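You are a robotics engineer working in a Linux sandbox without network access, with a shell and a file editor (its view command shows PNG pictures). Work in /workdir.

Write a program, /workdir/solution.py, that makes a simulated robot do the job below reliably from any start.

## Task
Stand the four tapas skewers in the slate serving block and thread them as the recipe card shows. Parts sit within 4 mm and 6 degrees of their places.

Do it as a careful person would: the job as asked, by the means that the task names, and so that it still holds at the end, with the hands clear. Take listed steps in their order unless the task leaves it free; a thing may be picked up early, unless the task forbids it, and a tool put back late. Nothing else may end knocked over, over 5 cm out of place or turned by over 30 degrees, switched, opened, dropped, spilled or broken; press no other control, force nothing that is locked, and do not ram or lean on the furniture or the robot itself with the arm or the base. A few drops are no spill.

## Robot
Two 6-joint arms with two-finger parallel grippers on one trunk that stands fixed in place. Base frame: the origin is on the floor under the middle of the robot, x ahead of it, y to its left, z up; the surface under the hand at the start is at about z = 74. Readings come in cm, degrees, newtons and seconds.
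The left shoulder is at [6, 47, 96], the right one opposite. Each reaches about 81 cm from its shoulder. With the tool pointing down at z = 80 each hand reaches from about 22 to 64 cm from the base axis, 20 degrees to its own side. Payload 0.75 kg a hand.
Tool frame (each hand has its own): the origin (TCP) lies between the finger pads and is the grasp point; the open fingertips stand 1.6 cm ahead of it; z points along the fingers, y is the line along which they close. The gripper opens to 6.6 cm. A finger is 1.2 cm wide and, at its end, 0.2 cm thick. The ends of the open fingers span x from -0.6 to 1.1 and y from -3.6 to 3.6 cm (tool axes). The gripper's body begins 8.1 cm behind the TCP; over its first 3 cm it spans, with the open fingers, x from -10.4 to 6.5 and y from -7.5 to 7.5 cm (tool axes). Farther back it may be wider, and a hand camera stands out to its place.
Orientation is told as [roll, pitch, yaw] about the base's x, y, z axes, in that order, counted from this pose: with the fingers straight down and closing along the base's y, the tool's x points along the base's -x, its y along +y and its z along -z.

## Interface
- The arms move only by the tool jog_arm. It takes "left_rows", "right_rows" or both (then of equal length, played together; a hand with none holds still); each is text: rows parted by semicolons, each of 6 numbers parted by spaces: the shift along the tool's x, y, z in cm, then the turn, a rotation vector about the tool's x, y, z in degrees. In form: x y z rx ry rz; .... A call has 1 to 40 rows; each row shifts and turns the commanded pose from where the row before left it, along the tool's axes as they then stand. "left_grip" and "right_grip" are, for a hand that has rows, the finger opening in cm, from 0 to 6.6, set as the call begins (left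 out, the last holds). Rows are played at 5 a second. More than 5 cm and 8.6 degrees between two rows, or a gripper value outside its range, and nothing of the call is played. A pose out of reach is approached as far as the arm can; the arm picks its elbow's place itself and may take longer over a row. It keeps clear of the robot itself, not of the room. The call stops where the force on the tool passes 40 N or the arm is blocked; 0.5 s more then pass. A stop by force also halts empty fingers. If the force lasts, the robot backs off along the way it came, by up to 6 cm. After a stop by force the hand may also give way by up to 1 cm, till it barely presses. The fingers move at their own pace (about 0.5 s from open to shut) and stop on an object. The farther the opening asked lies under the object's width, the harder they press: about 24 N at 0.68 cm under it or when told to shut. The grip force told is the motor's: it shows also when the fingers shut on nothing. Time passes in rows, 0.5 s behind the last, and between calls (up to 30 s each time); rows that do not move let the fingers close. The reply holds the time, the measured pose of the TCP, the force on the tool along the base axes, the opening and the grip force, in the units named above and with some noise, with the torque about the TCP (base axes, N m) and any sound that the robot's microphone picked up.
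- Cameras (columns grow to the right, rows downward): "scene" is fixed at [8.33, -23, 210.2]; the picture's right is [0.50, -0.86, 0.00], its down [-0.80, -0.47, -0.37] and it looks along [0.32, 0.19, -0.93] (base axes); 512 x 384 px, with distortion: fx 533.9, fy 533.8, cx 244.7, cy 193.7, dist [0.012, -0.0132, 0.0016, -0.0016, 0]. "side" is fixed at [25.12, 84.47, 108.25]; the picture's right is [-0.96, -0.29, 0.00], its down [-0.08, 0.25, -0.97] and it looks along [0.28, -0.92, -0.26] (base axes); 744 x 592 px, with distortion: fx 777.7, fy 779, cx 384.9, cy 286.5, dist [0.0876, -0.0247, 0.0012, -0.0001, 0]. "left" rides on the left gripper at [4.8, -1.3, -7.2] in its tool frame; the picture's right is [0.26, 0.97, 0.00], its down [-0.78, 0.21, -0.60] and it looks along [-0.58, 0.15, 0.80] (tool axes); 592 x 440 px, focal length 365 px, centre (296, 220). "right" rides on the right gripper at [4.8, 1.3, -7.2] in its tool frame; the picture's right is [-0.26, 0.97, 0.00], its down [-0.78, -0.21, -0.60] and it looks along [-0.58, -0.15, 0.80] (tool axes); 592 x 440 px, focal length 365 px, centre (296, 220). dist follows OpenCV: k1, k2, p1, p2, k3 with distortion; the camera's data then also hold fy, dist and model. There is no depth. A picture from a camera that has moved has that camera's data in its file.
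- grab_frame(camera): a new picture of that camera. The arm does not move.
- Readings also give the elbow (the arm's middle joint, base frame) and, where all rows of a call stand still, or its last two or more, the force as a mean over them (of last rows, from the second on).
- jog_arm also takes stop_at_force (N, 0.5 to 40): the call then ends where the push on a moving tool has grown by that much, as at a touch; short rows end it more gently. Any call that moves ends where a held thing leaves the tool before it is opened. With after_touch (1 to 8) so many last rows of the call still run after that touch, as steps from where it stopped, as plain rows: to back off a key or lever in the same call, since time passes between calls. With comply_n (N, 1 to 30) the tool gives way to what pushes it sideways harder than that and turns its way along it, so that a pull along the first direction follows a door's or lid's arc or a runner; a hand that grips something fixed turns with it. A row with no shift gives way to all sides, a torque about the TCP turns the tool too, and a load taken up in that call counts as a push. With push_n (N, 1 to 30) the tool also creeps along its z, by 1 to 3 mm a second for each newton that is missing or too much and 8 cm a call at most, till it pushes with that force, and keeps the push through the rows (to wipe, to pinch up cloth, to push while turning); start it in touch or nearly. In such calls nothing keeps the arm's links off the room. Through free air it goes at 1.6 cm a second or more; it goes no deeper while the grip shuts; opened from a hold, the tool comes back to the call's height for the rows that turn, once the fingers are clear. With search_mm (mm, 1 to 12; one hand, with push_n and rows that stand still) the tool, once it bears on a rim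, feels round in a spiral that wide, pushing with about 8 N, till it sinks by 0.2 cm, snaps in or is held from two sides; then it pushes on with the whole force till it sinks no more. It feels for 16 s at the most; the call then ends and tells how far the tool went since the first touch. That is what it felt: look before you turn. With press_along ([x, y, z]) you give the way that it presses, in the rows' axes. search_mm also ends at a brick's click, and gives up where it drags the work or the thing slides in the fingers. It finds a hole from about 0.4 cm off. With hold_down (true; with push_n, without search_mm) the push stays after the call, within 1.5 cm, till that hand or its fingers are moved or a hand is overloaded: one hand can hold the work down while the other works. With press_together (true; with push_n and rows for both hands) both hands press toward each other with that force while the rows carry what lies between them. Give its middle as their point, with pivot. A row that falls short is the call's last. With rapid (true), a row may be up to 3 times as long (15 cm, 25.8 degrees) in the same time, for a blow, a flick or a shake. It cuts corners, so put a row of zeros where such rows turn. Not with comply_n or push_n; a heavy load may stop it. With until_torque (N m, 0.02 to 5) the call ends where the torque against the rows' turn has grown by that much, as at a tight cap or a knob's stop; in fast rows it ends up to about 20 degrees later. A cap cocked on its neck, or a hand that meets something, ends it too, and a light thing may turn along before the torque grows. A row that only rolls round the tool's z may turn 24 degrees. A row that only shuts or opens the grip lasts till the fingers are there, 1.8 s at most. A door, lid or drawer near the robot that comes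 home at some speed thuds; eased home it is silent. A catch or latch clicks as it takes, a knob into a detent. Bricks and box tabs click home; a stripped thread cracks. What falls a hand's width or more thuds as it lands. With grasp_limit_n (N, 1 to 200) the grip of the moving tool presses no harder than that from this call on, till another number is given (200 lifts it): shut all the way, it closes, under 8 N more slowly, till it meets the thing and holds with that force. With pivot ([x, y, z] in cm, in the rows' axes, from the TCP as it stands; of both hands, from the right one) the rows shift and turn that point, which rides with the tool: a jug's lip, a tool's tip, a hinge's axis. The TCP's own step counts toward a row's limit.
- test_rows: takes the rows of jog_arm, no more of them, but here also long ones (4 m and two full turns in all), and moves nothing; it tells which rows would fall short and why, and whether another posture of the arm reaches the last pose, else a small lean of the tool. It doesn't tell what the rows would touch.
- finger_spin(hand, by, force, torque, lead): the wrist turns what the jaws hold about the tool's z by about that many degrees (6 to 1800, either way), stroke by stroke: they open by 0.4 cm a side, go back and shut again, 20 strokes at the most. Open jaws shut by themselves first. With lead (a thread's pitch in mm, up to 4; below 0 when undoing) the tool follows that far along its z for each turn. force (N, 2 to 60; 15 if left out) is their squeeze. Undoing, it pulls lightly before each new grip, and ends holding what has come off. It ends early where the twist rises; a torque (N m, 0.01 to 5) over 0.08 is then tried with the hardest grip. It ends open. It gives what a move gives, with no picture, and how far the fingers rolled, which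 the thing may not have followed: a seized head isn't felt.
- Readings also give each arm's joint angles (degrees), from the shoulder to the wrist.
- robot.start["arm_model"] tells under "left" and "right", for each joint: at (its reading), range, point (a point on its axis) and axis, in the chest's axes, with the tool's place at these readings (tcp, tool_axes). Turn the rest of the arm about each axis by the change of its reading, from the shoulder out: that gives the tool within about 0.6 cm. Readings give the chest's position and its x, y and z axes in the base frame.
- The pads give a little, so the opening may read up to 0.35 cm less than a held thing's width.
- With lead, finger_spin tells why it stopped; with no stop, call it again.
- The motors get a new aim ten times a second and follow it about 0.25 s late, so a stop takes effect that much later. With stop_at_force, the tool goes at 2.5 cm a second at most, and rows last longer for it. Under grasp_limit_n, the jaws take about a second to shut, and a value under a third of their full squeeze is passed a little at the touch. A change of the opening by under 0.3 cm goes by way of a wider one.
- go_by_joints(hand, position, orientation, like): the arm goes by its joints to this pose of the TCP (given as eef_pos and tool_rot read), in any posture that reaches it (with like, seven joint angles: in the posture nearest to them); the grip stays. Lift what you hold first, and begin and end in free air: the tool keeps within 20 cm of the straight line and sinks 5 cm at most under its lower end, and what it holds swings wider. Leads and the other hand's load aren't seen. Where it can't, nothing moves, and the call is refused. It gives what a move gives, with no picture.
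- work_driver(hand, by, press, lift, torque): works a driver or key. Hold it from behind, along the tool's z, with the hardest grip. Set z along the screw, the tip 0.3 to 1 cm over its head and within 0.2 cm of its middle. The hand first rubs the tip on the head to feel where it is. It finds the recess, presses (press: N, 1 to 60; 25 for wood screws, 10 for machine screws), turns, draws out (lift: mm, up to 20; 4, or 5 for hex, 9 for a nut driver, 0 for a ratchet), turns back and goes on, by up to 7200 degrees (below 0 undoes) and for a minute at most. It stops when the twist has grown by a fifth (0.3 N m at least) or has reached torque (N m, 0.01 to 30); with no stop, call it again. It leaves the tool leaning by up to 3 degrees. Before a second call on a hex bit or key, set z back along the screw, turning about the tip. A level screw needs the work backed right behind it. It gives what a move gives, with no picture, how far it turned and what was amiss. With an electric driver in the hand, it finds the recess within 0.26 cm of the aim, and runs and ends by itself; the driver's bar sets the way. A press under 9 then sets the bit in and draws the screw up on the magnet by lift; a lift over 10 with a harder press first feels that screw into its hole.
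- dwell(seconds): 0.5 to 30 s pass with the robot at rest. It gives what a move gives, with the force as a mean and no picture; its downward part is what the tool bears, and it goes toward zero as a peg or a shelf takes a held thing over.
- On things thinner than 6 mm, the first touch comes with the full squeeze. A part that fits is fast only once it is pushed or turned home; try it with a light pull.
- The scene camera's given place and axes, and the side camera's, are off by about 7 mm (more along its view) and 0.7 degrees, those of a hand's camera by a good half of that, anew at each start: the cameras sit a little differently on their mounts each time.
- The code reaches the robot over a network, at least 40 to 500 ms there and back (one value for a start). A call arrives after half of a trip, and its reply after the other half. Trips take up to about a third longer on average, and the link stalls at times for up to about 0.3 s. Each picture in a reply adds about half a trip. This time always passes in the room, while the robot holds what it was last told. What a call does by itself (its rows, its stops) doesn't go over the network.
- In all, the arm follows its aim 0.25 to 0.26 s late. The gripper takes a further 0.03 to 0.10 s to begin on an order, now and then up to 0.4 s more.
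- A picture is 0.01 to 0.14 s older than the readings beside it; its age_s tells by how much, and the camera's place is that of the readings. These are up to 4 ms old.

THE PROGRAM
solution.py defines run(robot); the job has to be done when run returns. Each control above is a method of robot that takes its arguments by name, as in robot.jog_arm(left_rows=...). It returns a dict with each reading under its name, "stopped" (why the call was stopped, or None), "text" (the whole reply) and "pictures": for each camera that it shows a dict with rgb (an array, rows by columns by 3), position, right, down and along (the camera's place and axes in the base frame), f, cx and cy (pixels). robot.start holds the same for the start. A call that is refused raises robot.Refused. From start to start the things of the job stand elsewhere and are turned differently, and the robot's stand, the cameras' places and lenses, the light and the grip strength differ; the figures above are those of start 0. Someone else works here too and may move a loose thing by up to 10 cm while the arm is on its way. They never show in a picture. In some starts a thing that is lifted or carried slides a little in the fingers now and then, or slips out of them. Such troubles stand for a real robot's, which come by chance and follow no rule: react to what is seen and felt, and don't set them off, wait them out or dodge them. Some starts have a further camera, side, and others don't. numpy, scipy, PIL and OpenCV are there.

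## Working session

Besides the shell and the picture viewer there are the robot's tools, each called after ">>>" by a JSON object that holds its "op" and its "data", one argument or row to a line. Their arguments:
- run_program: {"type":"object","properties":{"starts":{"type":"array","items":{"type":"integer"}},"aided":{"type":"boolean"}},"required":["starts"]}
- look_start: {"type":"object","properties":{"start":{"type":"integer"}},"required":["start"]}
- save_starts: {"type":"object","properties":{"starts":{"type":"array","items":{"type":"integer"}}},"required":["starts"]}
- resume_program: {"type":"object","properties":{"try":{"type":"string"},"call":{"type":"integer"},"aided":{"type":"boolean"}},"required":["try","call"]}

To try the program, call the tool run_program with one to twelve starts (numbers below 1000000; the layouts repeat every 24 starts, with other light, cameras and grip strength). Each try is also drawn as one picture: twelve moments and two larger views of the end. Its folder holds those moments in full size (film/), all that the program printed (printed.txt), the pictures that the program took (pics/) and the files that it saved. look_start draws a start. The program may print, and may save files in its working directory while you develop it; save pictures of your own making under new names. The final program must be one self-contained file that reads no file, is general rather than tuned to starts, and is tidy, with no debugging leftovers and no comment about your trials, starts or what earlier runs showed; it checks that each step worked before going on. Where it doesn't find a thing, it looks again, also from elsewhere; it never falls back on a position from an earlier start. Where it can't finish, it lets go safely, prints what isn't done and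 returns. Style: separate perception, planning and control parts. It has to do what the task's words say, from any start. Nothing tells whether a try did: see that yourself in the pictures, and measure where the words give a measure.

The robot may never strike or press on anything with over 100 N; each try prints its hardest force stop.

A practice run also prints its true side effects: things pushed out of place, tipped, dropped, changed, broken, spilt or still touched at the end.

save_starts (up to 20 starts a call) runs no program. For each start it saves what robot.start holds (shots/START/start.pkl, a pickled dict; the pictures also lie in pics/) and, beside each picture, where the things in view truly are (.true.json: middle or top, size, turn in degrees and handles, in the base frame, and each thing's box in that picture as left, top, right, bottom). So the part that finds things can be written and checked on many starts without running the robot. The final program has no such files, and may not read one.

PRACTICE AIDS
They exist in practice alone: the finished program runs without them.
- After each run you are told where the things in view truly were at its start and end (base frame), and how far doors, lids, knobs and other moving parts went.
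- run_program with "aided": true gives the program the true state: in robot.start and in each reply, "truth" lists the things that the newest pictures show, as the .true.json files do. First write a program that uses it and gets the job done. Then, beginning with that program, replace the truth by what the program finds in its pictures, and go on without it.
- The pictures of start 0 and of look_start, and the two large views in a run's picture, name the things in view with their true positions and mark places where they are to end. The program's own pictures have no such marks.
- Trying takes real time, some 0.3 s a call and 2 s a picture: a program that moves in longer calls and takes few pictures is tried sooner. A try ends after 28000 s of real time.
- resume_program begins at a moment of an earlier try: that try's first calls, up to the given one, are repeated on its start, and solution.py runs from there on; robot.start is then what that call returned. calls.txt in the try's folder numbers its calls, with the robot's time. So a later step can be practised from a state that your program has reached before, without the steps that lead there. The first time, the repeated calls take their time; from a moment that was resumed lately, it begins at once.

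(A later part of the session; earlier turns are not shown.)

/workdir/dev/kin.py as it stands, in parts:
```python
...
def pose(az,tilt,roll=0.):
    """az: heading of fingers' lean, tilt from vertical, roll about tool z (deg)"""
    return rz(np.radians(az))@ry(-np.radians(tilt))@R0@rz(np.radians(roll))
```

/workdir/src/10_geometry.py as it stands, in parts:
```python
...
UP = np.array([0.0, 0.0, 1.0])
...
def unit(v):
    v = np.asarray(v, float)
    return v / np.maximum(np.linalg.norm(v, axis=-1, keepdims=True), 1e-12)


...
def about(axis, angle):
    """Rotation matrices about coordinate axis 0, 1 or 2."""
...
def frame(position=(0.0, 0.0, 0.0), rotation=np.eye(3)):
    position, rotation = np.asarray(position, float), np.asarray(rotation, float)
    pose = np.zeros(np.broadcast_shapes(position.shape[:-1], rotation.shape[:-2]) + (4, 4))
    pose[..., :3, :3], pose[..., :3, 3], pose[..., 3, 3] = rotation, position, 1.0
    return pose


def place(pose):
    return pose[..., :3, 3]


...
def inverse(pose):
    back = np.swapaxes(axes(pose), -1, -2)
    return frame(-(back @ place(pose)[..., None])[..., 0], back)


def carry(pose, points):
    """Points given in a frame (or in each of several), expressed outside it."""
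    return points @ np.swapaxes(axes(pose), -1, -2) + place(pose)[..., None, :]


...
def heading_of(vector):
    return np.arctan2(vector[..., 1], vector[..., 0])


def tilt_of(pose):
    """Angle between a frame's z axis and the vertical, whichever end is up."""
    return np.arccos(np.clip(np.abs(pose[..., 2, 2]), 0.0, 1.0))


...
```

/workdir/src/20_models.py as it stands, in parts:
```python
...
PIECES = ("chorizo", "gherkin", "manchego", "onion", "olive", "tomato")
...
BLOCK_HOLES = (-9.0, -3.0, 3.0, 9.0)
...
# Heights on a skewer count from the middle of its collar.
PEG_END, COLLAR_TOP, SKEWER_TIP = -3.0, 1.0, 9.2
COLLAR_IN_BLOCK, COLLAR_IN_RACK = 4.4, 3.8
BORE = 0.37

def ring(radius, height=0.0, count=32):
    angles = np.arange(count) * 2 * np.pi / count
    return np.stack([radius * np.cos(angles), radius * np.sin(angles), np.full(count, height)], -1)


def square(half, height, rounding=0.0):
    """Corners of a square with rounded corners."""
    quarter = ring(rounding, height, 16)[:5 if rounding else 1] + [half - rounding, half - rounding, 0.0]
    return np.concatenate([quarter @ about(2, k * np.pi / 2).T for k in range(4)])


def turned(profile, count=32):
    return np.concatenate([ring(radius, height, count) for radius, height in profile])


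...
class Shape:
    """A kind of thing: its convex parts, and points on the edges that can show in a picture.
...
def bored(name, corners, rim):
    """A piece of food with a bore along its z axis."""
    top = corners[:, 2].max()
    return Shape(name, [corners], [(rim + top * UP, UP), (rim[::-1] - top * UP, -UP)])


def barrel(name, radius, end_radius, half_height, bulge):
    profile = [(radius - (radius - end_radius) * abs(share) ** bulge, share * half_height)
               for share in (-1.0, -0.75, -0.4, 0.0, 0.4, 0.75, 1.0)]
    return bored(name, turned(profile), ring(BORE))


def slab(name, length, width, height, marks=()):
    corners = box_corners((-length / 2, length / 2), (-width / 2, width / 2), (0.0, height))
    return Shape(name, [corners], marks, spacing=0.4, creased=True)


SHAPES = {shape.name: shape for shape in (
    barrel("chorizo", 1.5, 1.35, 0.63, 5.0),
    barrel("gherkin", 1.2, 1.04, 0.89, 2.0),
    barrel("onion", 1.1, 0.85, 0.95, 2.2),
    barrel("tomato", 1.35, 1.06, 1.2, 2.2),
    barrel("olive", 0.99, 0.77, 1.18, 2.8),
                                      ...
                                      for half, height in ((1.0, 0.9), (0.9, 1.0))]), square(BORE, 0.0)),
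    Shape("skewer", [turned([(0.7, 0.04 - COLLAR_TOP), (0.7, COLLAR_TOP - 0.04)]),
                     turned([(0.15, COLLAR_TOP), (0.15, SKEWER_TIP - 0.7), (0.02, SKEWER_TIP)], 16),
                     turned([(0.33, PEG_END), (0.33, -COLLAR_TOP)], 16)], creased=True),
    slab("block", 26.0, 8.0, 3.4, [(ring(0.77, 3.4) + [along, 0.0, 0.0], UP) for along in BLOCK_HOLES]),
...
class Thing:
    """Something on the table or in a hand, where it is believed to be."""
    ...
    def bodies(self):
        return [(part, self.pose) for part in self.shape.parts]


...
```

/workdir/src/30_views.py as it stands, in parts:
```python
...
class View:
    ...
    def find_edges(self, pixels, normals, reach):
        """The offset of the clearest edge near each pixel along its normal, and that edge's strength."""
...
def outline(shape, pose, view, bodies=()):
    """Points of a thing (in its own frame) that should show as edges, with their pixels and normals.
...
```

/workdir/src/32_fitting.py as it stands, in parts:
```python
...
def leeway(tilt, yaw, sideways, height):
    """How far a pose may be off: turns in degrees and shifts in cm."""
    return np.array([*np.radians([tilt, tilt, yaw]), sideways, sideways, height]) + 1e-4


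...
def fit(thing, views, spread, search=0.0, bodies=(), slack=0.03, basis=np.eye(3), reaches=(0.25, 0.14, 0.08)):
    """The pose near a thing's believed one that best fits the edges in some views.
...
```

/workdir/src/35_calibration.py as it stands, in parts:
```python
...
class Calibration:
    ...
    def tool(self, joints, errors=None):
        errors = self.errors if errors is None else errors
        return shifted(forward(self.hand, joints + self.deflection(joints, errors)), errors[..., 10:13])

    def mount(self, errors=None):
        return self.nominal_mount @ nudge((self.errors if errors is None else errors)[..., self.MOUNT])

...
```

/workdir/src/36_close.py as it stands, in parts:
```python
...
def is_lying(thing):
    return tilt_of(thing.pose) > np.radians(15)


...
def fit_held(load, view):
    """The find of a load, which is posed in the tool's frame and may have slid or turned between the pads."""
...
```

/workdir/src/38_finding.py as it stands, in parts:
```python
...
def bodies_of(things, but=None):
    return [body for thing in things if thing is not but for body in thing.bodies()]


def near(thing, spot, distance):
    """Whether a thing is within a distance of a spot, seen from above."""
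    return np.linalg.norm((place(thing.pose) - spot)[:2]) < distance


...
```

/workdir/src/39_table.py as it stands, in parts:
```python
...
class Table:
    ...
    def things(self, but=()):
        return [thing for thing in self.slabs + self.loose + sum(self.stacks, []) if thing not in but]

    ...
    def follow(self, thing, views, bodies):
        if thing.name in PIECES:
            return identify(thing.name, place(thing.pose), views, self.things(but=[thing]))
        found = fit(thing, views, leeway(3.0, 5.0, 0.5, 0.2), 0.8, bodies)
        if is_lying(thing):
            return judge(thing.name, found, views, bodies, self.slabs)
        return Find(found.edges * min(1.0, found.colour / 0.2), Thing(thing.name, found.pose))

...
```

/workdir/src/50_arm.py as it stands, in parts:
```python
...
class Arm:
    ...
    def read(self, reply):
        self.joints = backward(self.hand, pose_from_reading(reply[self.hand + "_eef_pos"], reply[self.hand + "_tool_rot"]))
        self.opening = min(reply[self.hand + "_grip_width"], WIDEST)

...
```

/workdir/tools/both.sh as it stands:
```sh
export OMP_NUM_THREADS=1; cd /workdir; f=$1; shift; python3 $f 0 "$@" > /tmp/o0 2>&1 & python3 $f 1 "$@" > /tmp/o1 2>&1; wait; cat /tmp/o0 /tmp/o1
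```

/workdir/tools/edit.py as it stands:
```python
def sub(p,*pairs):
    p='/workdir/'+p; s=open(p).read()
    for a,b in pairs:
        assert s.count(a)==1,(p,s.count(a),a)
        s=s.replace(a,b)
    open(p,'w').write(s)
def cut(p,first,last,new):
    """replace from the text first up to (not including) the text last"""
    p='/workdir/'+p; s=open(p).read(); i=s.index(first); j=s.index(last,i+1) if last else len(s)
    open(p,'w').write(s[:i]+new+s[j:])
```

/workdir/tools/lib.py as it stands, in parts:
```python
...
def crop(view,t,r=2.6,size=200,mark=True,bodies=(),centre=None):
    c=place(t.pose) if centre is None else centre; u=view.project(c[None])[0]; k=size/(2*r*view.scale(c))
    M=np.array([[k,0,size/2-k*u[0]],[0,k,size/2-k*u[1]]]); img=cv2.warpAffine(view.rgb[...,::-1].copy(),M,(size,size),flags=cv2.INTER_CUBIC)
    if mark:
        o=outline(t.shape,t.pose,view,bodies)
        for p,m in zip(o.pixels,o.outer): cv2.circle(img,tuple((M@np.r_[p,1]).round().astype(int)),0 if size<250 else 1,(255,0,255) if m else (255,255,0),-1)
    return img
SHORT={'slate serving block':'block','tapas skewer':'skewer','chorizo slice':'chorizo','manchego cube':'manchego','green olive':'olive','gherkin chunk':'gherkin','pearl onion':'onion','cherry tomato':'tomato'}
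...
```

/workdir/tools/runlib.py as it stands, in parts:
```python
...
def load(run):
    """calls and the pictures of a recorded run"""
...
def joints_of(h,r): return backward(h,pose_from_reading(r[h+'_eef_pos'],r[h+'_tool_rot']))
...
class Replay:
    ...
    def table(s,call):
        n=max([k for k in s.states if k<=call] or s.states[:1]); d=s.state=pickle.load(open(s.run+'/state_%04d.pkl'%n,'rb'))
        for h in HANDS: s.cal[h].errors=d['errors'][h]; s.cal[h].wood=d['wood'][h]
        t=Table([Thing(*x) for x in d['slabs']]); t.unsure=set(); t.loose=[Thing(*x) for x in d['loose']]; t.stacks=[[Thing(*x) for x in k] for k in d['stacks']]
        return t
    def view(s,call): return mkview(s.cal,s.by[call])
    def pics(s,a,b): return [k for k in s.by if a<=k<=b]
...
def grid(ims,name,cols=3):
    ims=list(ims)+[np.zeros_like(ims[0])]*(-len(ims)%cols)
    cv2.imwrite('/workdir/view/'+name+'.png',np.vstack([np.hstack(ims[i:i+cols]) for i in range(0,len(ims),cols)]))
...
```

```bash
cd /workdir && cat > /tmp/a.py <<'E'
from runlib import *
for run in ('013_start20','013_start3'):
    R=Replay(run); last={}
    print(run)
    b=[t for t in R.C[0][2]['truth'] if 'block' in t['name']][0]; bp=frame(np.array(b['centre'])-1.7*UP,about(2,np.radians(b['yaw'])))
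    for p in R.P:
        for t in p['truth'] or []:
            c=carry(inverse(bp),np.array(t['centre'])[None])[0]
            if abs(c[1])<1.5 and abs(c[0])<11 and 'block' not in t['name'] and c[2]<12:
                h=int(np.argmin(np.abs(np.array(BLOCK_HOLES)-c[0]))); k=(h,SHORT[t['name']]); v=np.array([c[0]-BLOCK_HOLES[h],c[1],c[2],t['tilt']])
                if k not in last or np.abs((v-last[k])*[1,1,1,.1]).max()>.11:
                    print(p['call'],k,v,end=' | '); last[k]=v
    print()
E
./py /tmp/a.py
```

```text
013_start20
89 (2, 'skewer') [-0.32  0.51 11.7  20.  ] | 91 (3, 'skewer') [ 0.02 -0.03 10.5   0.  ] | 97 (3, 'skewer') [ 0.05  0.07 10.    0.  ] | 105 (3, 'skewer') [0.14 0.04 7.7  1.  ] | 109 (3, 'skewer') [ 0.02 -0.03  7.5   0.  ] | 127 (2, 'skewer') [-0.33 -0.   10.5   2.  ] | 133 (2, 'skewer') [-0.02  0.03 10.    2.  ] | 139 (2, 'skewer') [0.03 0.22 7.5  2.  ] | 143 (2, 'skewer') [0.08 0.01 7.5  0.  ] | 161 (1, 'skewer') [-0.22 -0.18 10.5   2.  ] | 167 (1, 'skewer') [-0.22 -0.18  9.9   1.  ] | 172 (1, 'skewer') [-0.22 -0.18  7.8   3.  ] | 176 (1, 'skewer') [ 0.11 -0.05  7.5   0.  ] | 194 (0, 'skewer') [-0.29 -0.22 10.4   3.  ] | 200 (0, 'skewer') [-0.17 -0.14  9.9   2.  ] | 205 (0, 'skewer') [-0.19 -0.24  7.7   2.  ] | 209 (0, 'skewer') [ 0.05 -0.09  7.5   0.  ] | 246 (3, 'skewer') [ 0.17 -0.27  7.5   4.  ] | 246 (3, 'chorizo') [ 0.17 -0.27  6.    4.  ] | 320 (2, 'gherkin') [0.05 0.32 6.3  4.  ] | 320 (2, 'skewer') [-0.05  0.34  7.5   4.  ] | 356 (1, 'skewer') [ 0.24 -0.39  7.5   5.  ] | 356 (1, 'chorizo') [ 0.14 -0.37  6.    5.  ] | 388 (0, 'skewer') [ 0.25 -0.13  7.5   2.  ] | 393 (0, 'skewer') [ 0.05 -0.09  7.5   1.  ] | 393 (0, 'gherkin') [ 0.17 -0.01  6.3   1.  ] | 421 (0, 'gherkin') [ 0.05 -0.09  6.3   0.  ] | 426 (3, 'manchego') [ 0.44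 -0.44  7.7   5.  ] | 426 (3, 'skewer') [ 0.37 -0.32  7.5   5.  ] | 458 (2, 'gherkin') [0.01 0.13 6.3  5.  ] | 458 (2, 'skewer') [0.07 0.42 7.5  5.  ] | 464 (2, 'skewer') [0.15 0.3  7.5  4.  ] | 496 (2, 'gherkin') [ 0.04 -0.19  6.3   0.  ] | 496 (0, 'onion') [ 0.05 -0.09  8.1   0.  ] | 496 (3, 'chorizo') [ 0.27 -0.29  6.    6.  ] | 496 (2, 'skewer') [ 0.06 -0.09  7.5   0.  ] | 531 (2, 'onion') [-0.04 -0.07  8.1   0.  ] | 601 (1, 'skewer') [ 0.02 -0.03  7.5   0.  ] | 601 (1, 'chorizo') [0.04 0.07 6.   0.  ] | 601 (1, 'manchego') [0.04 0.07 7.7  0.  ] | 974 (1, 'olive') [ 0.02 -0.03  9.9   0.  ] | 1045 (0, 'tomato') [ 0.03 -0.19 10.3   0.  ] | 
013_start3
98 (0, 'skewer') [ 0.2  -0.11 10.7   1.  ] | 104 (0, 'skewer') [ 0.2  -0.11 10.    1.  ] | 112 (0, 'skewer') [ 0.3 -0.2  7.8  4. ] | 116 (0, 'skewer') [-0.1  -0.02  7.5   0.  ] | 324 (1, 'skewer') [ 0.19  0.3  10.6   1.  ] | 328 (1, 'skewer') [-0. -0. 10.  0.] | 341 (1, 'skewer') [-0.11  0.09  9.8   1.  ] | 363 (1, 'skewer') [-0.2  -0.01  7.5   2.  ] | 367 (1, 'skewer') [-0.  -0.   7.5  0. ] | 402 (2, 'skewer') [-0.1  0.  10.8  0. ] | 404 (2, 'skewer') [ 0.  0. 10.  0.] | 431 (2, 'skewer') [-0.2 -0.   7.7  1. ] | 435 (2, 'skewer') [-0.   0.1  7.5  0. ] | 454 (3, 'skewer') [ 0.1   0.02 10.8   1.  ] | 456 (3, 'skewer') [ 0.21 -0.08 10.1   1.  ] | 462 (3, 'skewer') [ 0.11 -0.08  7.9   2.  ] | 466 (3, 'skewer') [0.   0.01 7.5  0.  ] | 499 (1, 'gherkin') [-0.01  0.1   6.3   0.  ] | 567 (3, 'gherkin') [0.   0.11 6.3  0.  ] | 601 (2, 'chorizo') [0. 0. 6. 0.] | 637 (0, 'chorizo') [-0.01  0.09  6.    0.  ] | 672 (3, 'onion') [0.   0.01 8.1  0.  ] | 704 (2, 'manchego') [-0.1  0.   7.7  0. ] | 735 (1, 'onion') [ 0.  -0.1  8.1  0. ] | 771 (0, 'chorizo') [-0.21  0.08  6.    0.  ] | 771 (0, 'manchego') [-0.11  0.08  7.7   0.  ] | 850 (3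, 'skewer') [-0.29 -0.2   7.5   4.  ] | 850 (3, 'gherkin') [-0.29 -0.2   6.3   5.  ] | 850 (3, 'onion') [-0.38 -0.4   8.1   5.  ] | 
```

```bash
cd /workdir && cat > /tmp/a.py <<'E'
from edit import *
sub('src/20_models.py',('''    Shape("skewer", [turned([(0.7, 0.04 - COLLAR_TOP), (0.7, COLLAR_TOP - 0.04)]),
                     turned([(0.15, COLLAR_TOP), (0.15, SKEWER_TIP - 0.7), (0.02, SKEWER_TIP)], 16),
                     turned([(0.33, PEG_END), (0.33, -COLLAR_TOP)], 16)], creased=True),''',
'''    Shape("skewer", [turned([(0.65, -0.97), (0.7, -0.92), (0.7, 0.92), (0.65, 0.97)]),
                     turned([(0.15, COLLAR_TOP), (0.15, SKEWER_TIP - 0.7), (0.02, SKEWER_TIP)], 16),
                     turned([(0.315, PEG_END), (0.415, PEG_END + 0.15), (0.415, -0.97)], 16)]),'''),
('PEG_END, COLLAR_TOP, SKEWER_TIP = -3.0, 1.0, 9.2','PEG_END, COLLAR_TOP, SKEWER_TIP = -3.05, 1.0, 9.2'))
E
./py /tmp/a.py; cat > tools/moves.py <<'E'
from runlib import *
import re
def moves(run):
    """the moves of a recorded run that began with a pick"""
    R=Replay(run); L=open(R.run+'/notes.txt').read().split('\n'); heads=[(int(l.split()[0]),l) for l in L if ' === ' in l and 'NONE' not in l]
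    for (a,l),(b,_) in zip(heads,heads[1:]+[(len(R.C),'')]):
        m=re.search(r'=== (\w+) (\w+) \[(.*?)\].*-> (\S+)',l); h,name,at,to=m.groups()
        shut=[k for k in range(a+1,b) if R.C[k][1].get(h+'_grip')==0.0]
        if not shut or not to.isdigit(): continue
        end=min([int(x.split()[0]) for x in L if '!!!' in x and a<int(x.split()[0])<=b]+[b])
        lows=[(int(x.split()[0]),float(x.split()[2])) for x in L if ' lower ' in x and a<int(x.split()[0])<=end]
        T=R.table(a); th=min([t for t in T.loose if t.name==name],key=lambda t:np.linalg.norm(place(t.pose)-np.array(at.split(),float)))
        yield R,T,dict(call=a,hand=h,thing=th,hole=int(to),shut=shut[0],before=R.pics(a+1,shut[0]),after=R.pics(shut[0],end),lows=lows)
def true_of(p,name,at):
    c=[t for t in p['truth'] or [] if SHORT.get(t['name'])==name]
    t=min(c,key=lambda t:np.linalg.norm(np.array(t['centre'])-at),default=None)
    return t if t and np.linalg.norm(np.array(t['centre'])-at)<2.5 else None
E
cat > /tmp/b.py <<'E'
from moves import *
for run in ('013_start20','013_start3','012_start20','012_start3','012_start7'):
  for R,T,m in moves(run):
    th=m['thing']; h=m['hand']
    if th.name=='skewer' or len(m['after'])<4: continue
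    V=[R.view(k) for k in m['before']]; bodies=bodies_of([o for o in T.things(but=[th]) if near(o,place(th.pose),o.shape.extent+12)])
    th.pose=T.follow(th,V[:2],bodies).thing.pose; z0=th.pose[2,3]
    turns=(3,3) if is_lying(th) else (1.,3.*(th.name=='manchego'))
    grip=R.cal[h].tool(joints_of(h,R.C[m['shut']][2])); est={}
    est['A']=inverse(grip)@fit(th,V,leeway(*turns,.3,.2),.3,bodies).pose
    est['B']=inverse(grip)@fit(th,V,leeway(*turns,.3,.03),.3,bodies).pose
    est['V4']=inverse(grip)@fit(th,V[-1:],leeway(*turns,.5,.5),.3,bodies).pose
    for k in est: est[k][1,3]=0
    W=[R.view(k) for k in m['after'][:4]]
    l=Thing(th.name,est['A']); l=fit_held(l,W[0]).thing; est['H1']=l.pose; l=fit_held(l,W[3]).thing; est['H2']=l.pose
    for v in W: v.screens+=Thing(th.name,v.tool@l.pose).bodies()
    sk=T.stacks[m['hole']][0]; others=[o for o in T.things(but=[sk,th,T.block]) if near(o,place(sk.pose),20)]
    f=fit(sk,W[1:],leeway(1.5,0,.15,.1),.3,bodies_of(others),reaches=(.1,.08,.06)); mid=carry(f.pose,3.1*UP[None])[0]
    p=R.by[m['after'][3]]; tp=true_of(p,th.name,place(W[3].tool@l.pose)); ts=true_of(p,'skewer',mid)
    if not tp or not ts: continue
    rel=np.array(tp['centre'])-ts['centre']; truepos=carry(inverse(W[3].tool),(mid+rel)[None])[0]
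    d=unit(truepos-place(R.cal[h].mount())); e=np.cross([0,1,0],d); e=unit(e)
    print(run[2:],m['call'],h[0],th.name[:4],'ang %.0f'%np.degrees(np.arccos(abs(d@l.pose[:3,2]))),'sk%d %.2f'%(ts['tilt'],f.edges),*['%s %5.2f %5.2f'%(k,(place(x)-truepos)@d,(place(x)-truepos)@e) for k,x in est.items()],'y %.2f %.2f'%(truepos[1],l.pose[1,3]),'tilt',tp['tilt'],'%.0f'%np.degrees(tilt_of(W[3].tool@l.pose)),flush=True)
E
time ./py /tmp/b.py
```

```text
3_start20 209 l chor ang 61 sk0 0.97 A -0.24 -0.04 B -0.07  0.01 V4 -0.21 -0.03 H1 -0.30 -0.02 H2 -0.30 -0.01 y 0.03 -0.03 tilt 0 0
3_start20 246 r gher ang 51 sk0 0.93 A -0.28 -0.00 B  0.02  0.04 V4 -0.35  0.01 H1 -0.38  0.00 H2 -0.39  0.01 y 0.02 0.06 tilt 0 1
3_start20 320 l chor ang 42 sk0 0.97 A -0.13  0.00 B  0.06  0.01 V4 -0.27  0.02 H1 -0.32 -0.02 H2 -0.35 -0.01 y -0.02 -0.04 tilt 0 0
3_start20 356 r gher ang 35 sk0 0.90 A -0.21 -0.22 B  0.01 -0.22 V4 -0.47 -0.17 H1 -0.36 -0.10 H2 -0.58 -0.05 y -0.01 0.08 tilt 2 3
3_start20 393 l manc ang 9 sk4 0.94 A -0.33 -0.08 B -0.33 -0.08 V4 -0.30 -0.07 H1 -0.41 -0.07 H2 -0.22 -0.11 y -0.05 0.02 tilt 1 1
3_start20 426 r onio ang 9 sk4 0.60 A -0.04 -0.04 B -0.01 -0.04 V4 -0.06 -0.06 H1 -0.07 -0.01 H2 -0.12 -0.02 y 0.10 0.00 tilt 1 0
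3_start20 496 r onio ang 58 sk0 0.93 A -0.06  0.01 B -0.05  0.01 V4  0.06 -0.03 H1  0.03 -0.04 H2  0.04 -0.04 y 0.02 -0.03 tilt 2 1
3_start20 531 l manc ang 48 sk5 0.96 A -0.15 -0.15 B -0.09 -0.11 V4 -0.15 -0.16 H1 -0.08 -0.13 H2 -0.08 -0.13 y 0.08 -0.00 tilt 0 0
3_start20 601 r oliv ang 67 sk6 0.76 A  0.01 -0.19 B  0.09 -0.14 V4 -0.01 -0.18 H1  0.27 -0.25 H2  0.32 -0.25 y 0.20 -0.02 tilt 3 1
3_start20 785 l oliv ang 58 sk6 0.75 A  0.05 -0.01 B  0.08  0.00 V4  0.03 -0.04 H1  0.16 -0.16 H2  0.14 -0.16 y -0.10 0.01 tilt 1 1
3_start20 930 l oliv ang 12 sk6 0.46 A -0.29  0.05 B -0.13  0.06 V4 -0.36  0.02 H1 -0.21  0.10 H2 -0.38  0.07 y 0.15 -0.02 tilt 6 6
3_start20 1013 r toma ang 37 sk0 0.90 A  0.04  0.09 B  0.03  0.09 V4  0.16  0.10 H1  0.16  0.06 H2  0.15  0.06 y -0.02 -0.01 tilt 1 1
3_start3 466 r gher ang 7 sk0 0.92 A -0.30 -0.02 B -0.08  0.00 V4 -0.29 -0.04 H1 -0.31 -0.04 H2 -0.25 -0.05 y -0.07 -0.02 tilt 3 1
3_start3 511 r gher ang 33 sk0 0.88 A -0.22 -0.15 B -0.13 -0.14 V4 -0.31 -0.10 H1 -0.46 -0.04 H2 -0.61  0.00 y -0.03 0.08 tilt 3 4
3_start3 567 l chor ang 32 sk0 0.89 A -0.11  0.08 B  0.08  0.10 V4 -0.06  0.07 H1 -0.35  0.04 H2 -0.38  0.04 y 0.04 -0.04 tilt 0 0
3_start3 601 l chor ang 35 sk0 0.90 A -0.12  0.07 B  0.20  0.15 V4 -0.06  0.04 H1 -0.31  0.04 H2 -0.21  0.04 y 0.11 -0.02 tilt 0 1
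3_start3 637 r onio ang 49 sk0 0.96 A  0.11 -0.04 B  0.05 -0.06 V4  0.16 -0.04 H1  0.17 -0.07 H2  0.15 -0.08 y -0.00 -0.01 tilt 1 2
3_start3 672 l manc ang 53 sk0 0.96 A -0.20  0.06 B  0.27  0.21 V4 -0.38  0.07 H1 -0.13  0.01 H2 -0.08  0.02 y -0.00 0.01 tilt 2 2
3_start3 704 l onio ang 33 sk0 0.87 A -0.11  0.11 B  0.02  0.16 V4 -0.10  0.12 H1 -0.04  0.07 H2  0.01  0.07 y 0.04 0.01 tilt 1 1
3_start3 735 l manc ang 30 sk0 0.92 A -0.26  0.06 B  0.07  0.10 V4 -0.28  0.05 H1 -0.27  0.07 H2 -0.24  0.07 y 0.11 0.00 tilt 1 1
3_start3 808 r toma ang 78 sk0 0.97 A -0.08  0.11 B -0.15  0.07 V4 -0.10  0.13 H1  0.08 -0.02 H2 -0.05 -0.02 y 0.05 -0.01 tilt 12 1
real	0m8.071s
user	0m7.807s
sys	0m0.144s
```

```bash
cd /workdir && cat > /tmp/b.py <<'E'
from moves import *
S=[]
for run in ('013_start20','013_start3'):
  for R,T,m in moves(run):
    th=m['thing']; h=m['hand']
    if th.name=='skewer' or len(m['after'])<4: continue
    V=[R.view(k) for k in m['before']]; bodies=bodies_of([o for o in T.things(but=[th]) if near(o,place(th.pose),o.shape.extent+12)])
    th.pose=T.follow(th,V[:2],bodies).thing.pose; turns=(3,3) if is_lying(th) else (1.,3.*(th.name=='manchego'))
    th.pose=fit(th,V,leeway(*turns,.3,.03),.3,bodies).pose
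    grip=R.cal[h].tool(joints_of(h,R.C[m['shut']][2])); W=[R.view(k) for k in m['after'][:4]]
    l=fit_held(Thing(th.name,inverse(grip)@th.pose),W[0]).thing; l=fit_held(l,W[3]).thing
    W2=[copy.copy(v) for v in W]
    for v in W2: v.screens=v.screens+Thing(th.name,v.tool@l.pose).bodies()
    sk=T.stacks[m['hole']][0]; others=[o for o in T.things(but=[sk,th,T.block]) if near(o,place(sk.pose),20)]
    f=fit(sk,W2[1:],leeway(1.5,0,.15,.1),.3,bodies_of(others),reaches=(.1,.08,.06)); mid=carry(f.pose,3.1*UP[None])[0]
    p=R.by[m['after'][3]]; tp=true_of(p,th.name,place(W[3].tool@l.pose)); ts=true_of(p,'skewer',mid)
    truepos=carry(inverse(W[3].tool),(mid+np.array(tp['centre'])-ts['centre'])[None])[0]
    S.append(dict(name=th.name,run=run,call=m['call'],table=th.pose,V=V,W=W,load=l.pose,true=truepos if ts['tilt']==0 else None,bodies=bodies,size=tp['size'],grip=grip))
pickle.dump(S,open('/tmp/close.pkl','wb'))
print({s['name']:s['size'] for s in S})
ims=[]
for n in PIECES:
    ss=[s for s in S if s['name']==n][:2]
    for s in ss: ims+=[crop(s['W'][3],Thing(n,s['W'][3].tool@s['load']),2.0,300,False),crop(s['W'][3],Thing(n,s['W'][3].tool@s['load']),2.0,300)]
grid(ims[:12],'a',4); grid(ims[12:],'b',4)
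E
time ./py /tmp/b.py
```

```text
Traceback (most recent call last):
  File "/tmp/b.py", line 17, in <module>
    truepos=carry(inverse(W[3].tool),(mid+np.array(tp['centre'])-ts['centre'])[None])[0]
                                                   ~~^^^^^^^^^^
TypeError: 'NoneType' object is not subscriptable

real	0m3.304s
user	0m3.101s
sys	0m0.121s
```

View /workdir/view/a.png

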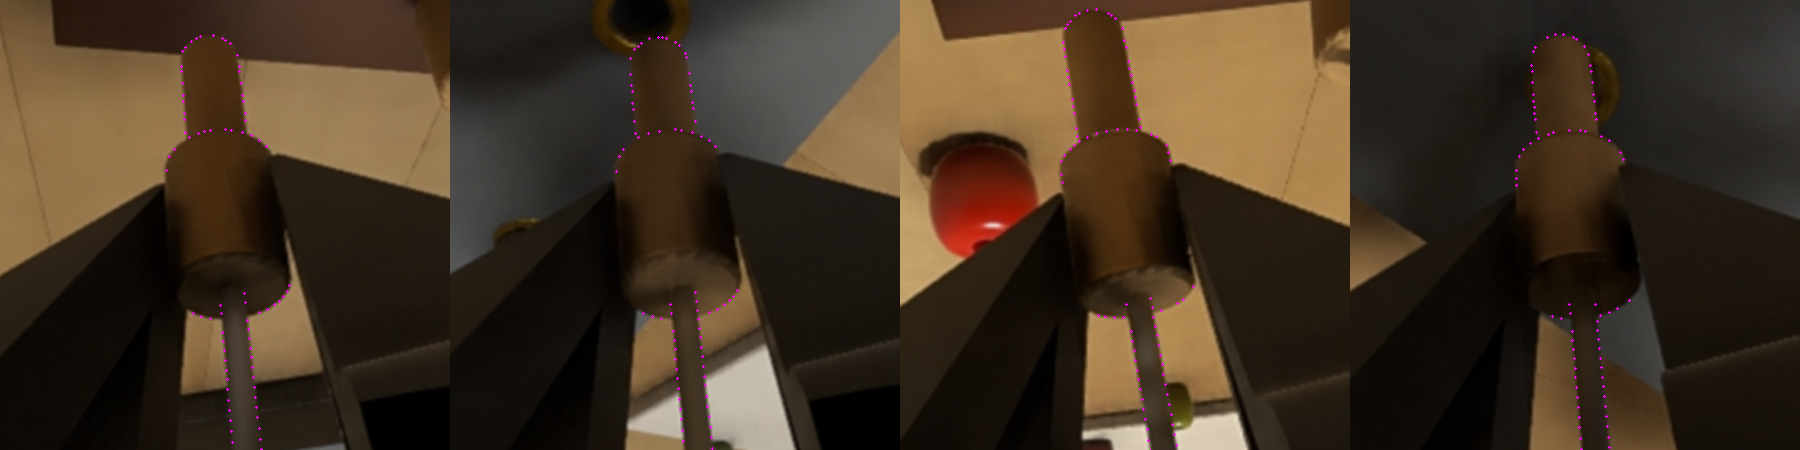

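View /workdir/view/b.png

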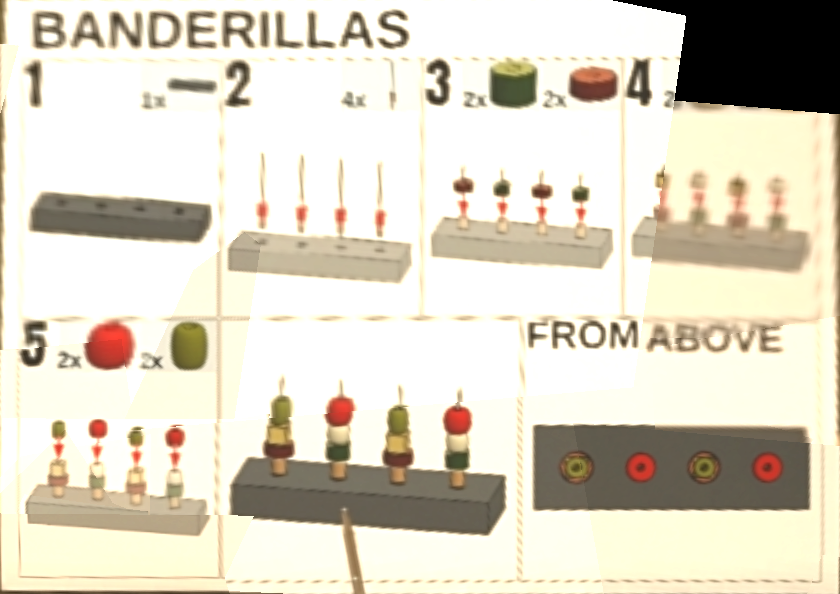

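```bash
cd /workdir && sed -i "s/    truepos=carry(inverse(W\[3\].tool)/    if not tp or not ts: continue\n    truepos=carry(inverse(W[3].tool)/" /tmp/b.py && ./py /tmp/b.py
```

```text
{'chorizo': [3.0, 3.0, 1.3], 'gherkin': [2.4, 2.4, 1.8], 'manchego': [2.0, 2.0, 2.0], 'onion': [2.2, 2.2, 1.9], 'olive': [2.0, 2.0, 2.4], 'tomato': [2.8, 2.8, 2.4]}
```

View /workdir/view/a.png

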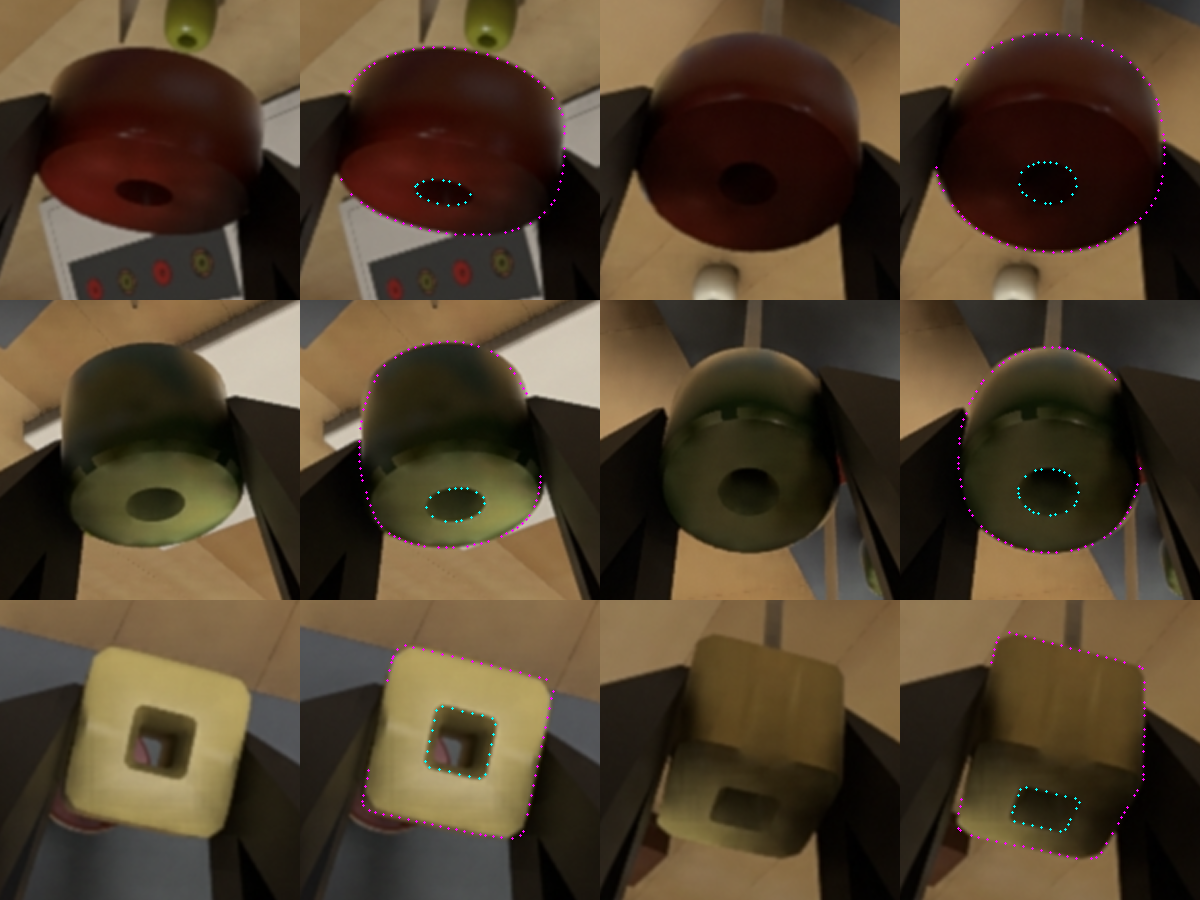

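View /workdir/view/b.png

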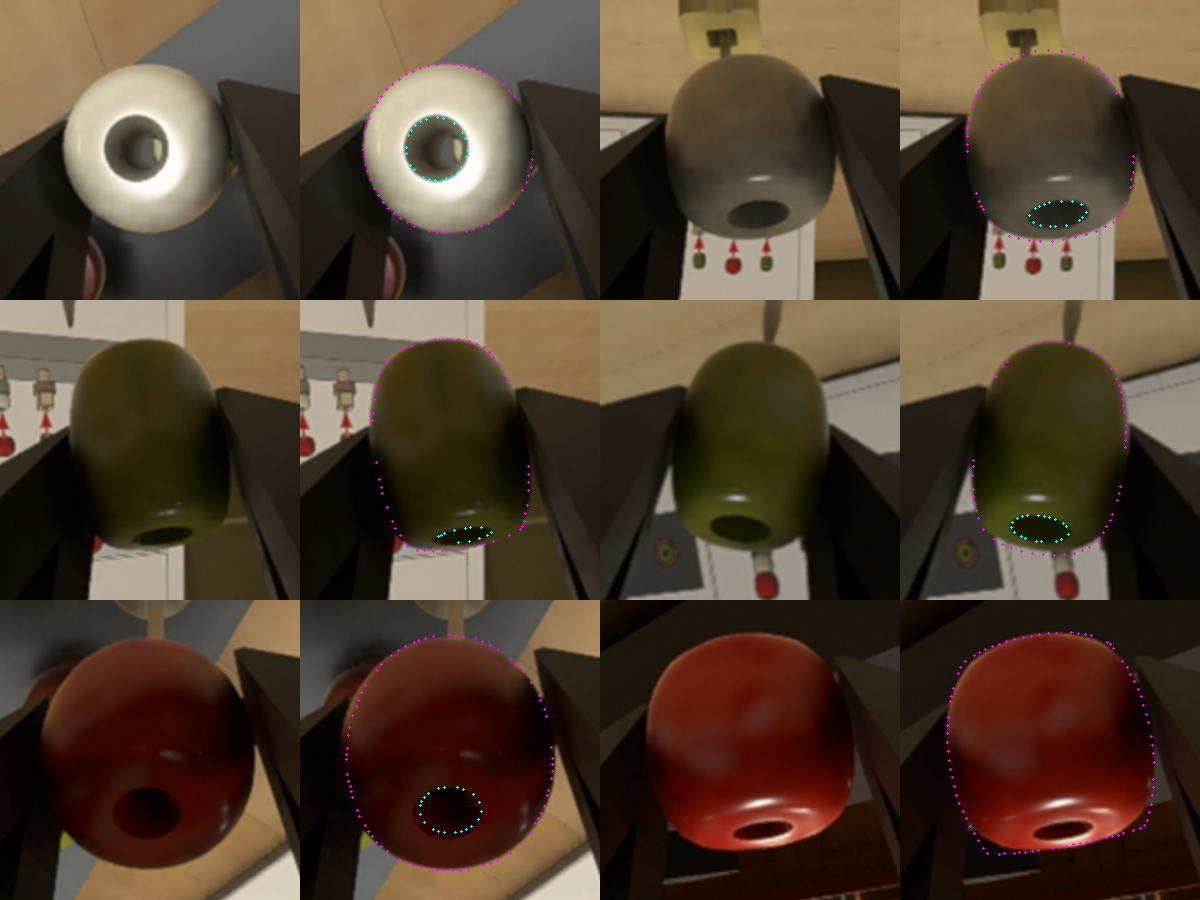

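```bash
cd /workdir && cat > tools/profile_fit.py <<'E'
from runlib import *
from scipy.optimize import minimize
S=pickle.load(open('/tmp/close.pkl','rb'))
SIZE=dict(chorizo=(1.5,.65),gherkin=(1.2,.9),onion=(1.1,.95),olive=(1.0,1.2),tomato=(1.4,1.2),manchego=(1,1))
def make(n,x):
    R,H=SIZE[n]
    if n=='manchego':
        return bored(n,np.concatenate([square(half,side*height,x[0]) for side in (-1,1) for half,height in ((1.0,1-x[1]),(1-x[1],1.0))]),square(x[2],0.0,0.08))
    if n in('chorizo','gherkin'): half=[(R,0.),(R-abs(x[3]),H-x[1]),(R-x[0],H)]
    else: half=[(R,0.),(R-x[4],.35*H),(R-x[3],.65*H),(R-x[1],.87*H),(R-x[0],H)]
    return bored(n,turned(half+[(r,-h) for r,h in half[1:]]),ring(x[2]))
X0=dict(chorizo=[.1,.1,.37,.01],gherkin=[.1,.1,.37,.01],onion=[.35,.2,.38,.1,.03],olive=[.3,.16,.38,.07,.02],tomato=[.5,.27,.42,.14,.04],manchego=[.15,.1,.37])
def cost(n,x,data,keep=False):
    SHAPES[n]=make(n,x); c=[]
    for d in data:
        v,pose,bodies=d; t=Thing(n,pose); t.pose=fit(t,[v],leeway(5,5,.3,.3),0,bodies,slack=0,reaches=(.12,.08,.06)).pose
        if keep: d[1]=t.pose
        o=outline(t.shape,t.pose,v,bodies); off,st=v.find_edges(o.pixels,o.normals*o.zooms,4); w=np.clip((st-.06)/.12,0,1)
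        c.append(np.sum(w*np.log1p((off/.6)**2))/w.sum())
    return np.mean(c)
for n in list(SIZE)[int(sys.argv[1])::2]:
    data=[]
    for s in S:
        if s['name']==n: data+=[[s['V'][2],s['table'],s['bodies']],[s['V'][3],s['table'],s['bodies']]]+[[v,v.tool@s['load'],()] for v in (s['W'][0],s['W'][3])]
    x=np.array(X0[n]); cost(n,x,data,True); c0=cost(n,x,data,True)
    for step in (.05,.02):
        r=minimize(lambda x:cost(n,x,data),x,method='Nelder-Mead',options=dict(maxfev=70,initial_simplex=np.vstack([x,x+step*np.eye(len(x))]))); x=r.x; cost(n,x,data,True)
    print(n,np.round(x,3).tolist(),'%.3f -> %.3f'%(c0,r.fun),len(data))
    k=0
    for s in S:
        if s['name']==n:
            if s['true'] is not None:
                d=unit(s['true']-place(inverse(s['W'][3].tool)@s['W'][3].pose)); print('   depth err',[round(float((place(inverse(data[4*k+j][0].tool)@data[4*k+j][1])-s['true'])@d),2) for j in (2,3)])
            k+=1
E
time bash tools/both.sh tools/profile_fit.py
```

```text
chorizo [0.072, 0.121, 0.396, 0.001] 0.490 -> 0.359 16
   depth err [0.08, 0.09]
   depth err [-0.01, -0.0]
   depth err [-0.05, -0.05]
   depth err [-0.03, -0.08]
onion [0.385, 0.205, 0.388, 0.096, 0.026] 0.333 -> 0.264 16
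   depth err [-0.14, -0.12]
   depth err [0.04, 0.06]
   depth err [0.04, -0.04]
tomato [0.51, 0.301, 0.401, 0.148, 0.049] 0.366 -> 0.263 8
   depth err [0.05, 0.04]
   depth err [0.11, 0.01]
gherkin [0.089, 0.119, 0.396, -0.007] 0.614 -> 0.447 16
   depth err [-0.05, -0.05]
   depth err [-0.15, -0.13]
   depth err [0.24, 0.58]
   depth err [-0.08, -0.08]
olive [0.331, 0.155, 0.391, 0.074, 0.011] 0.517 -> 0.395 12
manchego [0.293, 0.112, 0.377] 0.607 -> 0.296 16
   depth err [-0.23, -0.18]
   depth err [-0.41, -0.37]
real	0m55.140s
user	1m46.352s
sys	0m0.268s
```

```bash
cd /workdir && sed -i 's/square(half,side\*height,x\[0\]) for side in (-1,1) for half,height in ((1.0,1-x\[1\]),(1-x\[1\],1.0))/square(half,side*height,x[0]-x[3]+half) for side in (-1,1) for half,height in ((x[3],1-x[4]),(x[3]-x[1],1.0))/; s/manchego=\[.15,.1,.37\]/manchego=[.28,.1,.39,1.03,.1]/' tools/profile_fit.py && sed 's/list(SIZE)\[int(sys.argv\[1\])::2\]/["manchego"]/' tools/profile_fit.py > /tmp/c.py && ./py /tmp/c.py 0
```

```text
manchego [0.305, 0.09, 0.391, 1.032, 0.112] 0.334 -> 0.285 16
   depth err [0.02, 0.08]
   depth err [-0.14, -0.11]
```

```bash
cd /workdir && cat > /tmp/a.py <<'E'
from edit import *
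cut('src/20_models.py','def barrel(','def slab(','''def barrel(name, *profile):
    """A round piece, given by radii and heights from its middle to either end."""
    return bored(name, turned(sorted({(radius, side * height) for radius, height in profile for side in (-1, 1)})), ring(BORE))


''')
cut('src/20_models.py','    barrel("chorizo"','    Shape("skewer"','''    barrel("chorizo", (1.5, 0.53), (1.42, 0.65)),
    barrel("gherkin", (1.2, 0.78), (1.11, 0.9)),
    barrel("onion", (1.1, 0.0), (1.075, 0.33), (1.005, 0.62), (0.895, 0.83), (0.715, 0.95)),
    barrel("tomato", (1.4, 0.0), (1.35, 0.42), (1.25, 0.78), (1.1, 1.04), (0.89, 1.2)),
    barrel("olive", (1.0, 0.0), (0.985, 0.42), (0.925, 0.78), (0.845, 1.04), (0.67, 1.2)),
    bored("manchego", np.concatenate([square(half, side * height, half - 0.735) for side in (-1, 1)
                                      for half, height in ((1.035, 0.89), (0.945, 1.0))]), square(BORE, 0.0, 0.08)),
''')
sub('src/20_models.py',('BORE = 0.37','BORE = 0.39'),('def square(half, height, rounding=0.0):','def square(half, height, rounding):'),('[:5 if rounding else 1]','[:5]'))
E
./py /tmp/a.py; cat > /tmp/b.py <<'E'
from moves import *
for run in ('013_start20','013_start3'):
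  for R,T,m in moves(run):
    th=m['thing']; h=m['hand']
    if len(m['after'])<4: continue
    V=[R.view(k) for k in m['before']]; bodies=bodies_of([o for o in T.things(but=[th]) if near(o,place(th.pose),o.shape.extent+12)])
    th.pose=T.follow(th,V[:2],bodies).thing.pose; z0=th.pose[2,3]
    turns=(3,3) if is_lying(th) or th.name=='skewer' else (1.,3.*(th.name=='manchego'))
    grip=R.cal[h].tool(joints_of(h,R.C[m['shut']][2])); est={}
    est['A']=inverse(grip)@fit(th,V,leeway(*turns,.3,.2),.3,bodies).pose
    est['B']=inverse(grip)@fit(th,V,leeway(*turns,.3,.03),.3,bodies).pose
    for k in est: est[k][1,3]=0
    W=[R.view(k) for k in m['after'][:4]]
    l=Thing(th.name,est['A']); f1=fit_held(l,W[0]); l=f1.thing; est['H1']=l.pose; f2=fit_held(l,W[3]); l=f2.thing; est['H2']=l.pose
    for v in W: v.screens+=Thing(th.name,v.tool@l.pose).bodies()
    p=R.by[m['after'][3]]; tp=true_of(p,th.name,place(W[3].tool@l.pose)+(3.1*UP if th.name=='skewer' else 0))
    if th.name=='skewer':
        f=fit(T.block,W[1:],leeway(.3,.5,.3,.2),.5,bodies_of(T.things(but=[T.block,th]))); hole=np.array([[BLOCK_HOLES[m['hole']],0,3.4]]); mid=carry(f.pose,hole)[0]
        b=[t for t in R.C[0][2]['truth'] if 'block' in t['name']][0]; yaw=np.radians(b['yaw']); yaw+=np.pi*(np.cos(yaw-heading_of(f.pose[:3,0]))<0)
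        ts=dict(centre=carry(frame(np.array(b['centre'])-1.7*UP,about(2,yaw)),hole)[0]+3.1*(W[3].tool@l.pose)[:3,2],tilt=0)
    else:
        sk=T.stacks[m['hole']][0]; others=[o for o in T.things(but=[sk,th,T.block]) if near(o,place(sk.pose),20)]
        f=fit(sk,W[1:],leeway(1.5,0,.15,.1),.3,bodies_of(others),reaches=(.1,.08,.06)); mid=carry(f.pose,3.1*UP[None])[0]; ts=true_of(p,'skewer',mid)
    if not tp or not ts or ts['tilt']: continue
    rel=np.array(tp['centre'])-ts['centre']; truepos=carry(inverse(W[3].tool),(mid+rel)[None])[0]
    d=unit(truepos-place(R.cal[h].mount())); e=np.cross([0,1,0],d); e=unit(e)
    print(run[2:],m['call'],h[0],th.name[:4],'ang %.0f'%np.degrees(np.arccos(abs(d@l.pose[:3,2]))),'%.2f'%(f.edges),*['%s %5.2f %5.2f'%(k,(place(x)-truepos)@d,(place(x)-truepos)@e) for k,x in est.items()],'y %.2f %.2f'%(truepos[1],l.pose[1,3]),'tilt',tp['tilt'],'%.0f'%np.degrees(tilt_of(W[3].tool@l.pose)),'m %.2f %.2f'%(f1.merit,f2.merit),flush=True)
E
time ./py /tmp/b.py
```

```text
3_start20 72 r skew ang 17 0.91 A  0.10 -0.04 B  0.14 -0.04 H1  0.07 -0.07 H2 -0.01 -0.06 y 0.03 -0.01 tilt 0 1 m 0.93 0.94
3_start20 109 r skew ang 53 0.94 A  0.00 -0.01 B -0.03 -0.02 H1  0.13 -0.06 H2  0.11 -0.06 y -0.04 -0.05 tilt 2 1 m 0.94 0.90
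3_start20 143 r skew ang 53 0.92 A  0.06 -0.13 B  0.07 -0.13 H1  0.21 -0.15 H2  0.21 -0.14 y -0.10 -0.05 tilt 2 1 m 0.95 0.94
3_start20 176 r skew ang 47 0.90 A  0.13 -0.09 B  0.14 -0.08 H1  0.18 -0.15 H2  0.20 -0.15 y -0.04 -0.05 tilt 3 1 m 0.94 0.95
3_start20 209 l chor ang 62 0.97 A  0.10 -0.00 B  0.10 -0.00 H1  0.07 -0.02 H2  0.07 -0.01 y 0.03 0.01 tilt 0 1 m 0.94 0.95
3_start20 246 r gher ang 51 0.93 A -0.01  0.03 B  0.02  0.05 H1 -0.04 -0.00 H2 -0.03 -0.00 y 0.02 -0.01 tilt 0 0 m 0.94 0.92
3_start20 320 l chor ang 43 0.97 A  0.06  0.06 B  0.03  0.05 H1 -0.01 -0.01 H2 -0.01 -0.01 y -0.02 0.01 tilt 0 1 m 0.94 0.95
3_start20 356 r gher ang 35 0.90 A  0.01 -0.17 B  0.02 -0.16 H1  0.09 -0.12 H2 -0.10 -0.07 y -0.01 -0.01 tilt 2 3 m 0.86 0.89
3_start20 496 r onio ang 57 0.93 A -0.19 -0.02 B -0.13  0.02 H1 -0.13 -0.05 H2 -0.11 -0.05 y 0.01 -0.00 tilt 2 3 m 0.93 0.95
3_start20 1013 r toma ang 36 0.92 A  0.05  0.07 B  0.04  0.07 H1  0.03  0.03 H2  0.02  0.03 y -0.02 -0.02 tilt 1 0 m 0.93 0.96
3_start3 79 r skew ang 64 0.95 A -0.01 -0.01 B  0.01 -0.00 H1  0.20 -0.12 H2  0.27 -0.12 y 0.00 -0.05 tilt 1 2 m 0.96 0.95
3_start3 306 r skew ang 55 0.94 A  0.04 -0.01 B  0.07  0.00 H1  0.16 -0.05 H2  0.16 -0.04 y -0.02 -0.04 tilt 1 2 m 0.94 0.95
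3_start3 384 r skew ang 10 0.92 A  0.19  0.06 B  0.14  0.05 H1  0.22  0.00 H2  0.18 -0.05 y 0.01 -0.03 tilt 0 0 m 0.70 0.94
3_start3 435 r skew ang 51 0.94 A  0.08 -0.04 B  0.06 -0.04 H1  0.21 -0.11 H2  0.25 -0.11 y -0.03 -0.05 tilt 1 2 m 0.94 0.96
3_start3 466 r gher ang 11 0.92 A -0.01  0.01 B -0.03  0.00 H1  0.21 -0.03 H2  0.50 -0.03 y -0.07 -0.08 tilt 3 4 m 0.87 0.87
3_start3 511 r gher ang 32 0.88 A -0.12 -0.06 B -0.11 -0.06 H1 -0.05 -0.03 H2 -0.06 -0.02 y -0.03 -0.01 tilt 3 4 m 0.90 0.90
3_start3 567 l chor ang 34 0.89 A  0.11  0.11 B  0.13  0.11 H1 -0.04  0.05 H2 -0.05  0.05 y 0.04 0.01 tilt 0 2 m 0.93 0.92
3_start3 601 l chor ang 38 0.90 A  0.03  0.12 B  0.19  0.18 H1 -0.02  0.06 H2 -0.03  0.07 y 0.11 0.01 tilt 0 1 m 0.88 0.86
3_start3 637 r onio ang 49 0.96 A  0.03 -0.05 B  0.02 -0.05 H1  0.06 -0.07 H2  0.07 -0.07 y -0.00 -0.00 tilt 1 1 m 0.95 0.95
3_start3 672 l manc ang 54 0.96 A  0.03  0.07 B  0.22  0.16 H1  0.04  0.01 H2  0.09  0.02 y -0.00 0.04 tilt 2 2 m 0.93 0.93
3_start3 704 l onio ang 34 0.91 A -0.14  0.13 B  0.02  0.18 H1 -0.06  0.09 H2 -0.03  0.09 y 0.03 0.00 tilt 1 1 m 0.85 0.91
3_start3 735 l manc ang 30 0.92 A -0.07  0.06 B  0.08  0.09 H1 -0.12  0.06 H2 -0.08  0.07 y 0.11 0.02 tilt 1 1 m 0.92 0.91
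3_start3 808 r toma ang 68 0.97 A  0.09  0.06 B  0.07  0.03 H1  0.10  0.02 H2  0.01  0.03 y 0.05 -0.01 tilt 12 11 m 0.95 0.96
real	0m13.231s
user	0m13.131s
sys	0m0.216s
```

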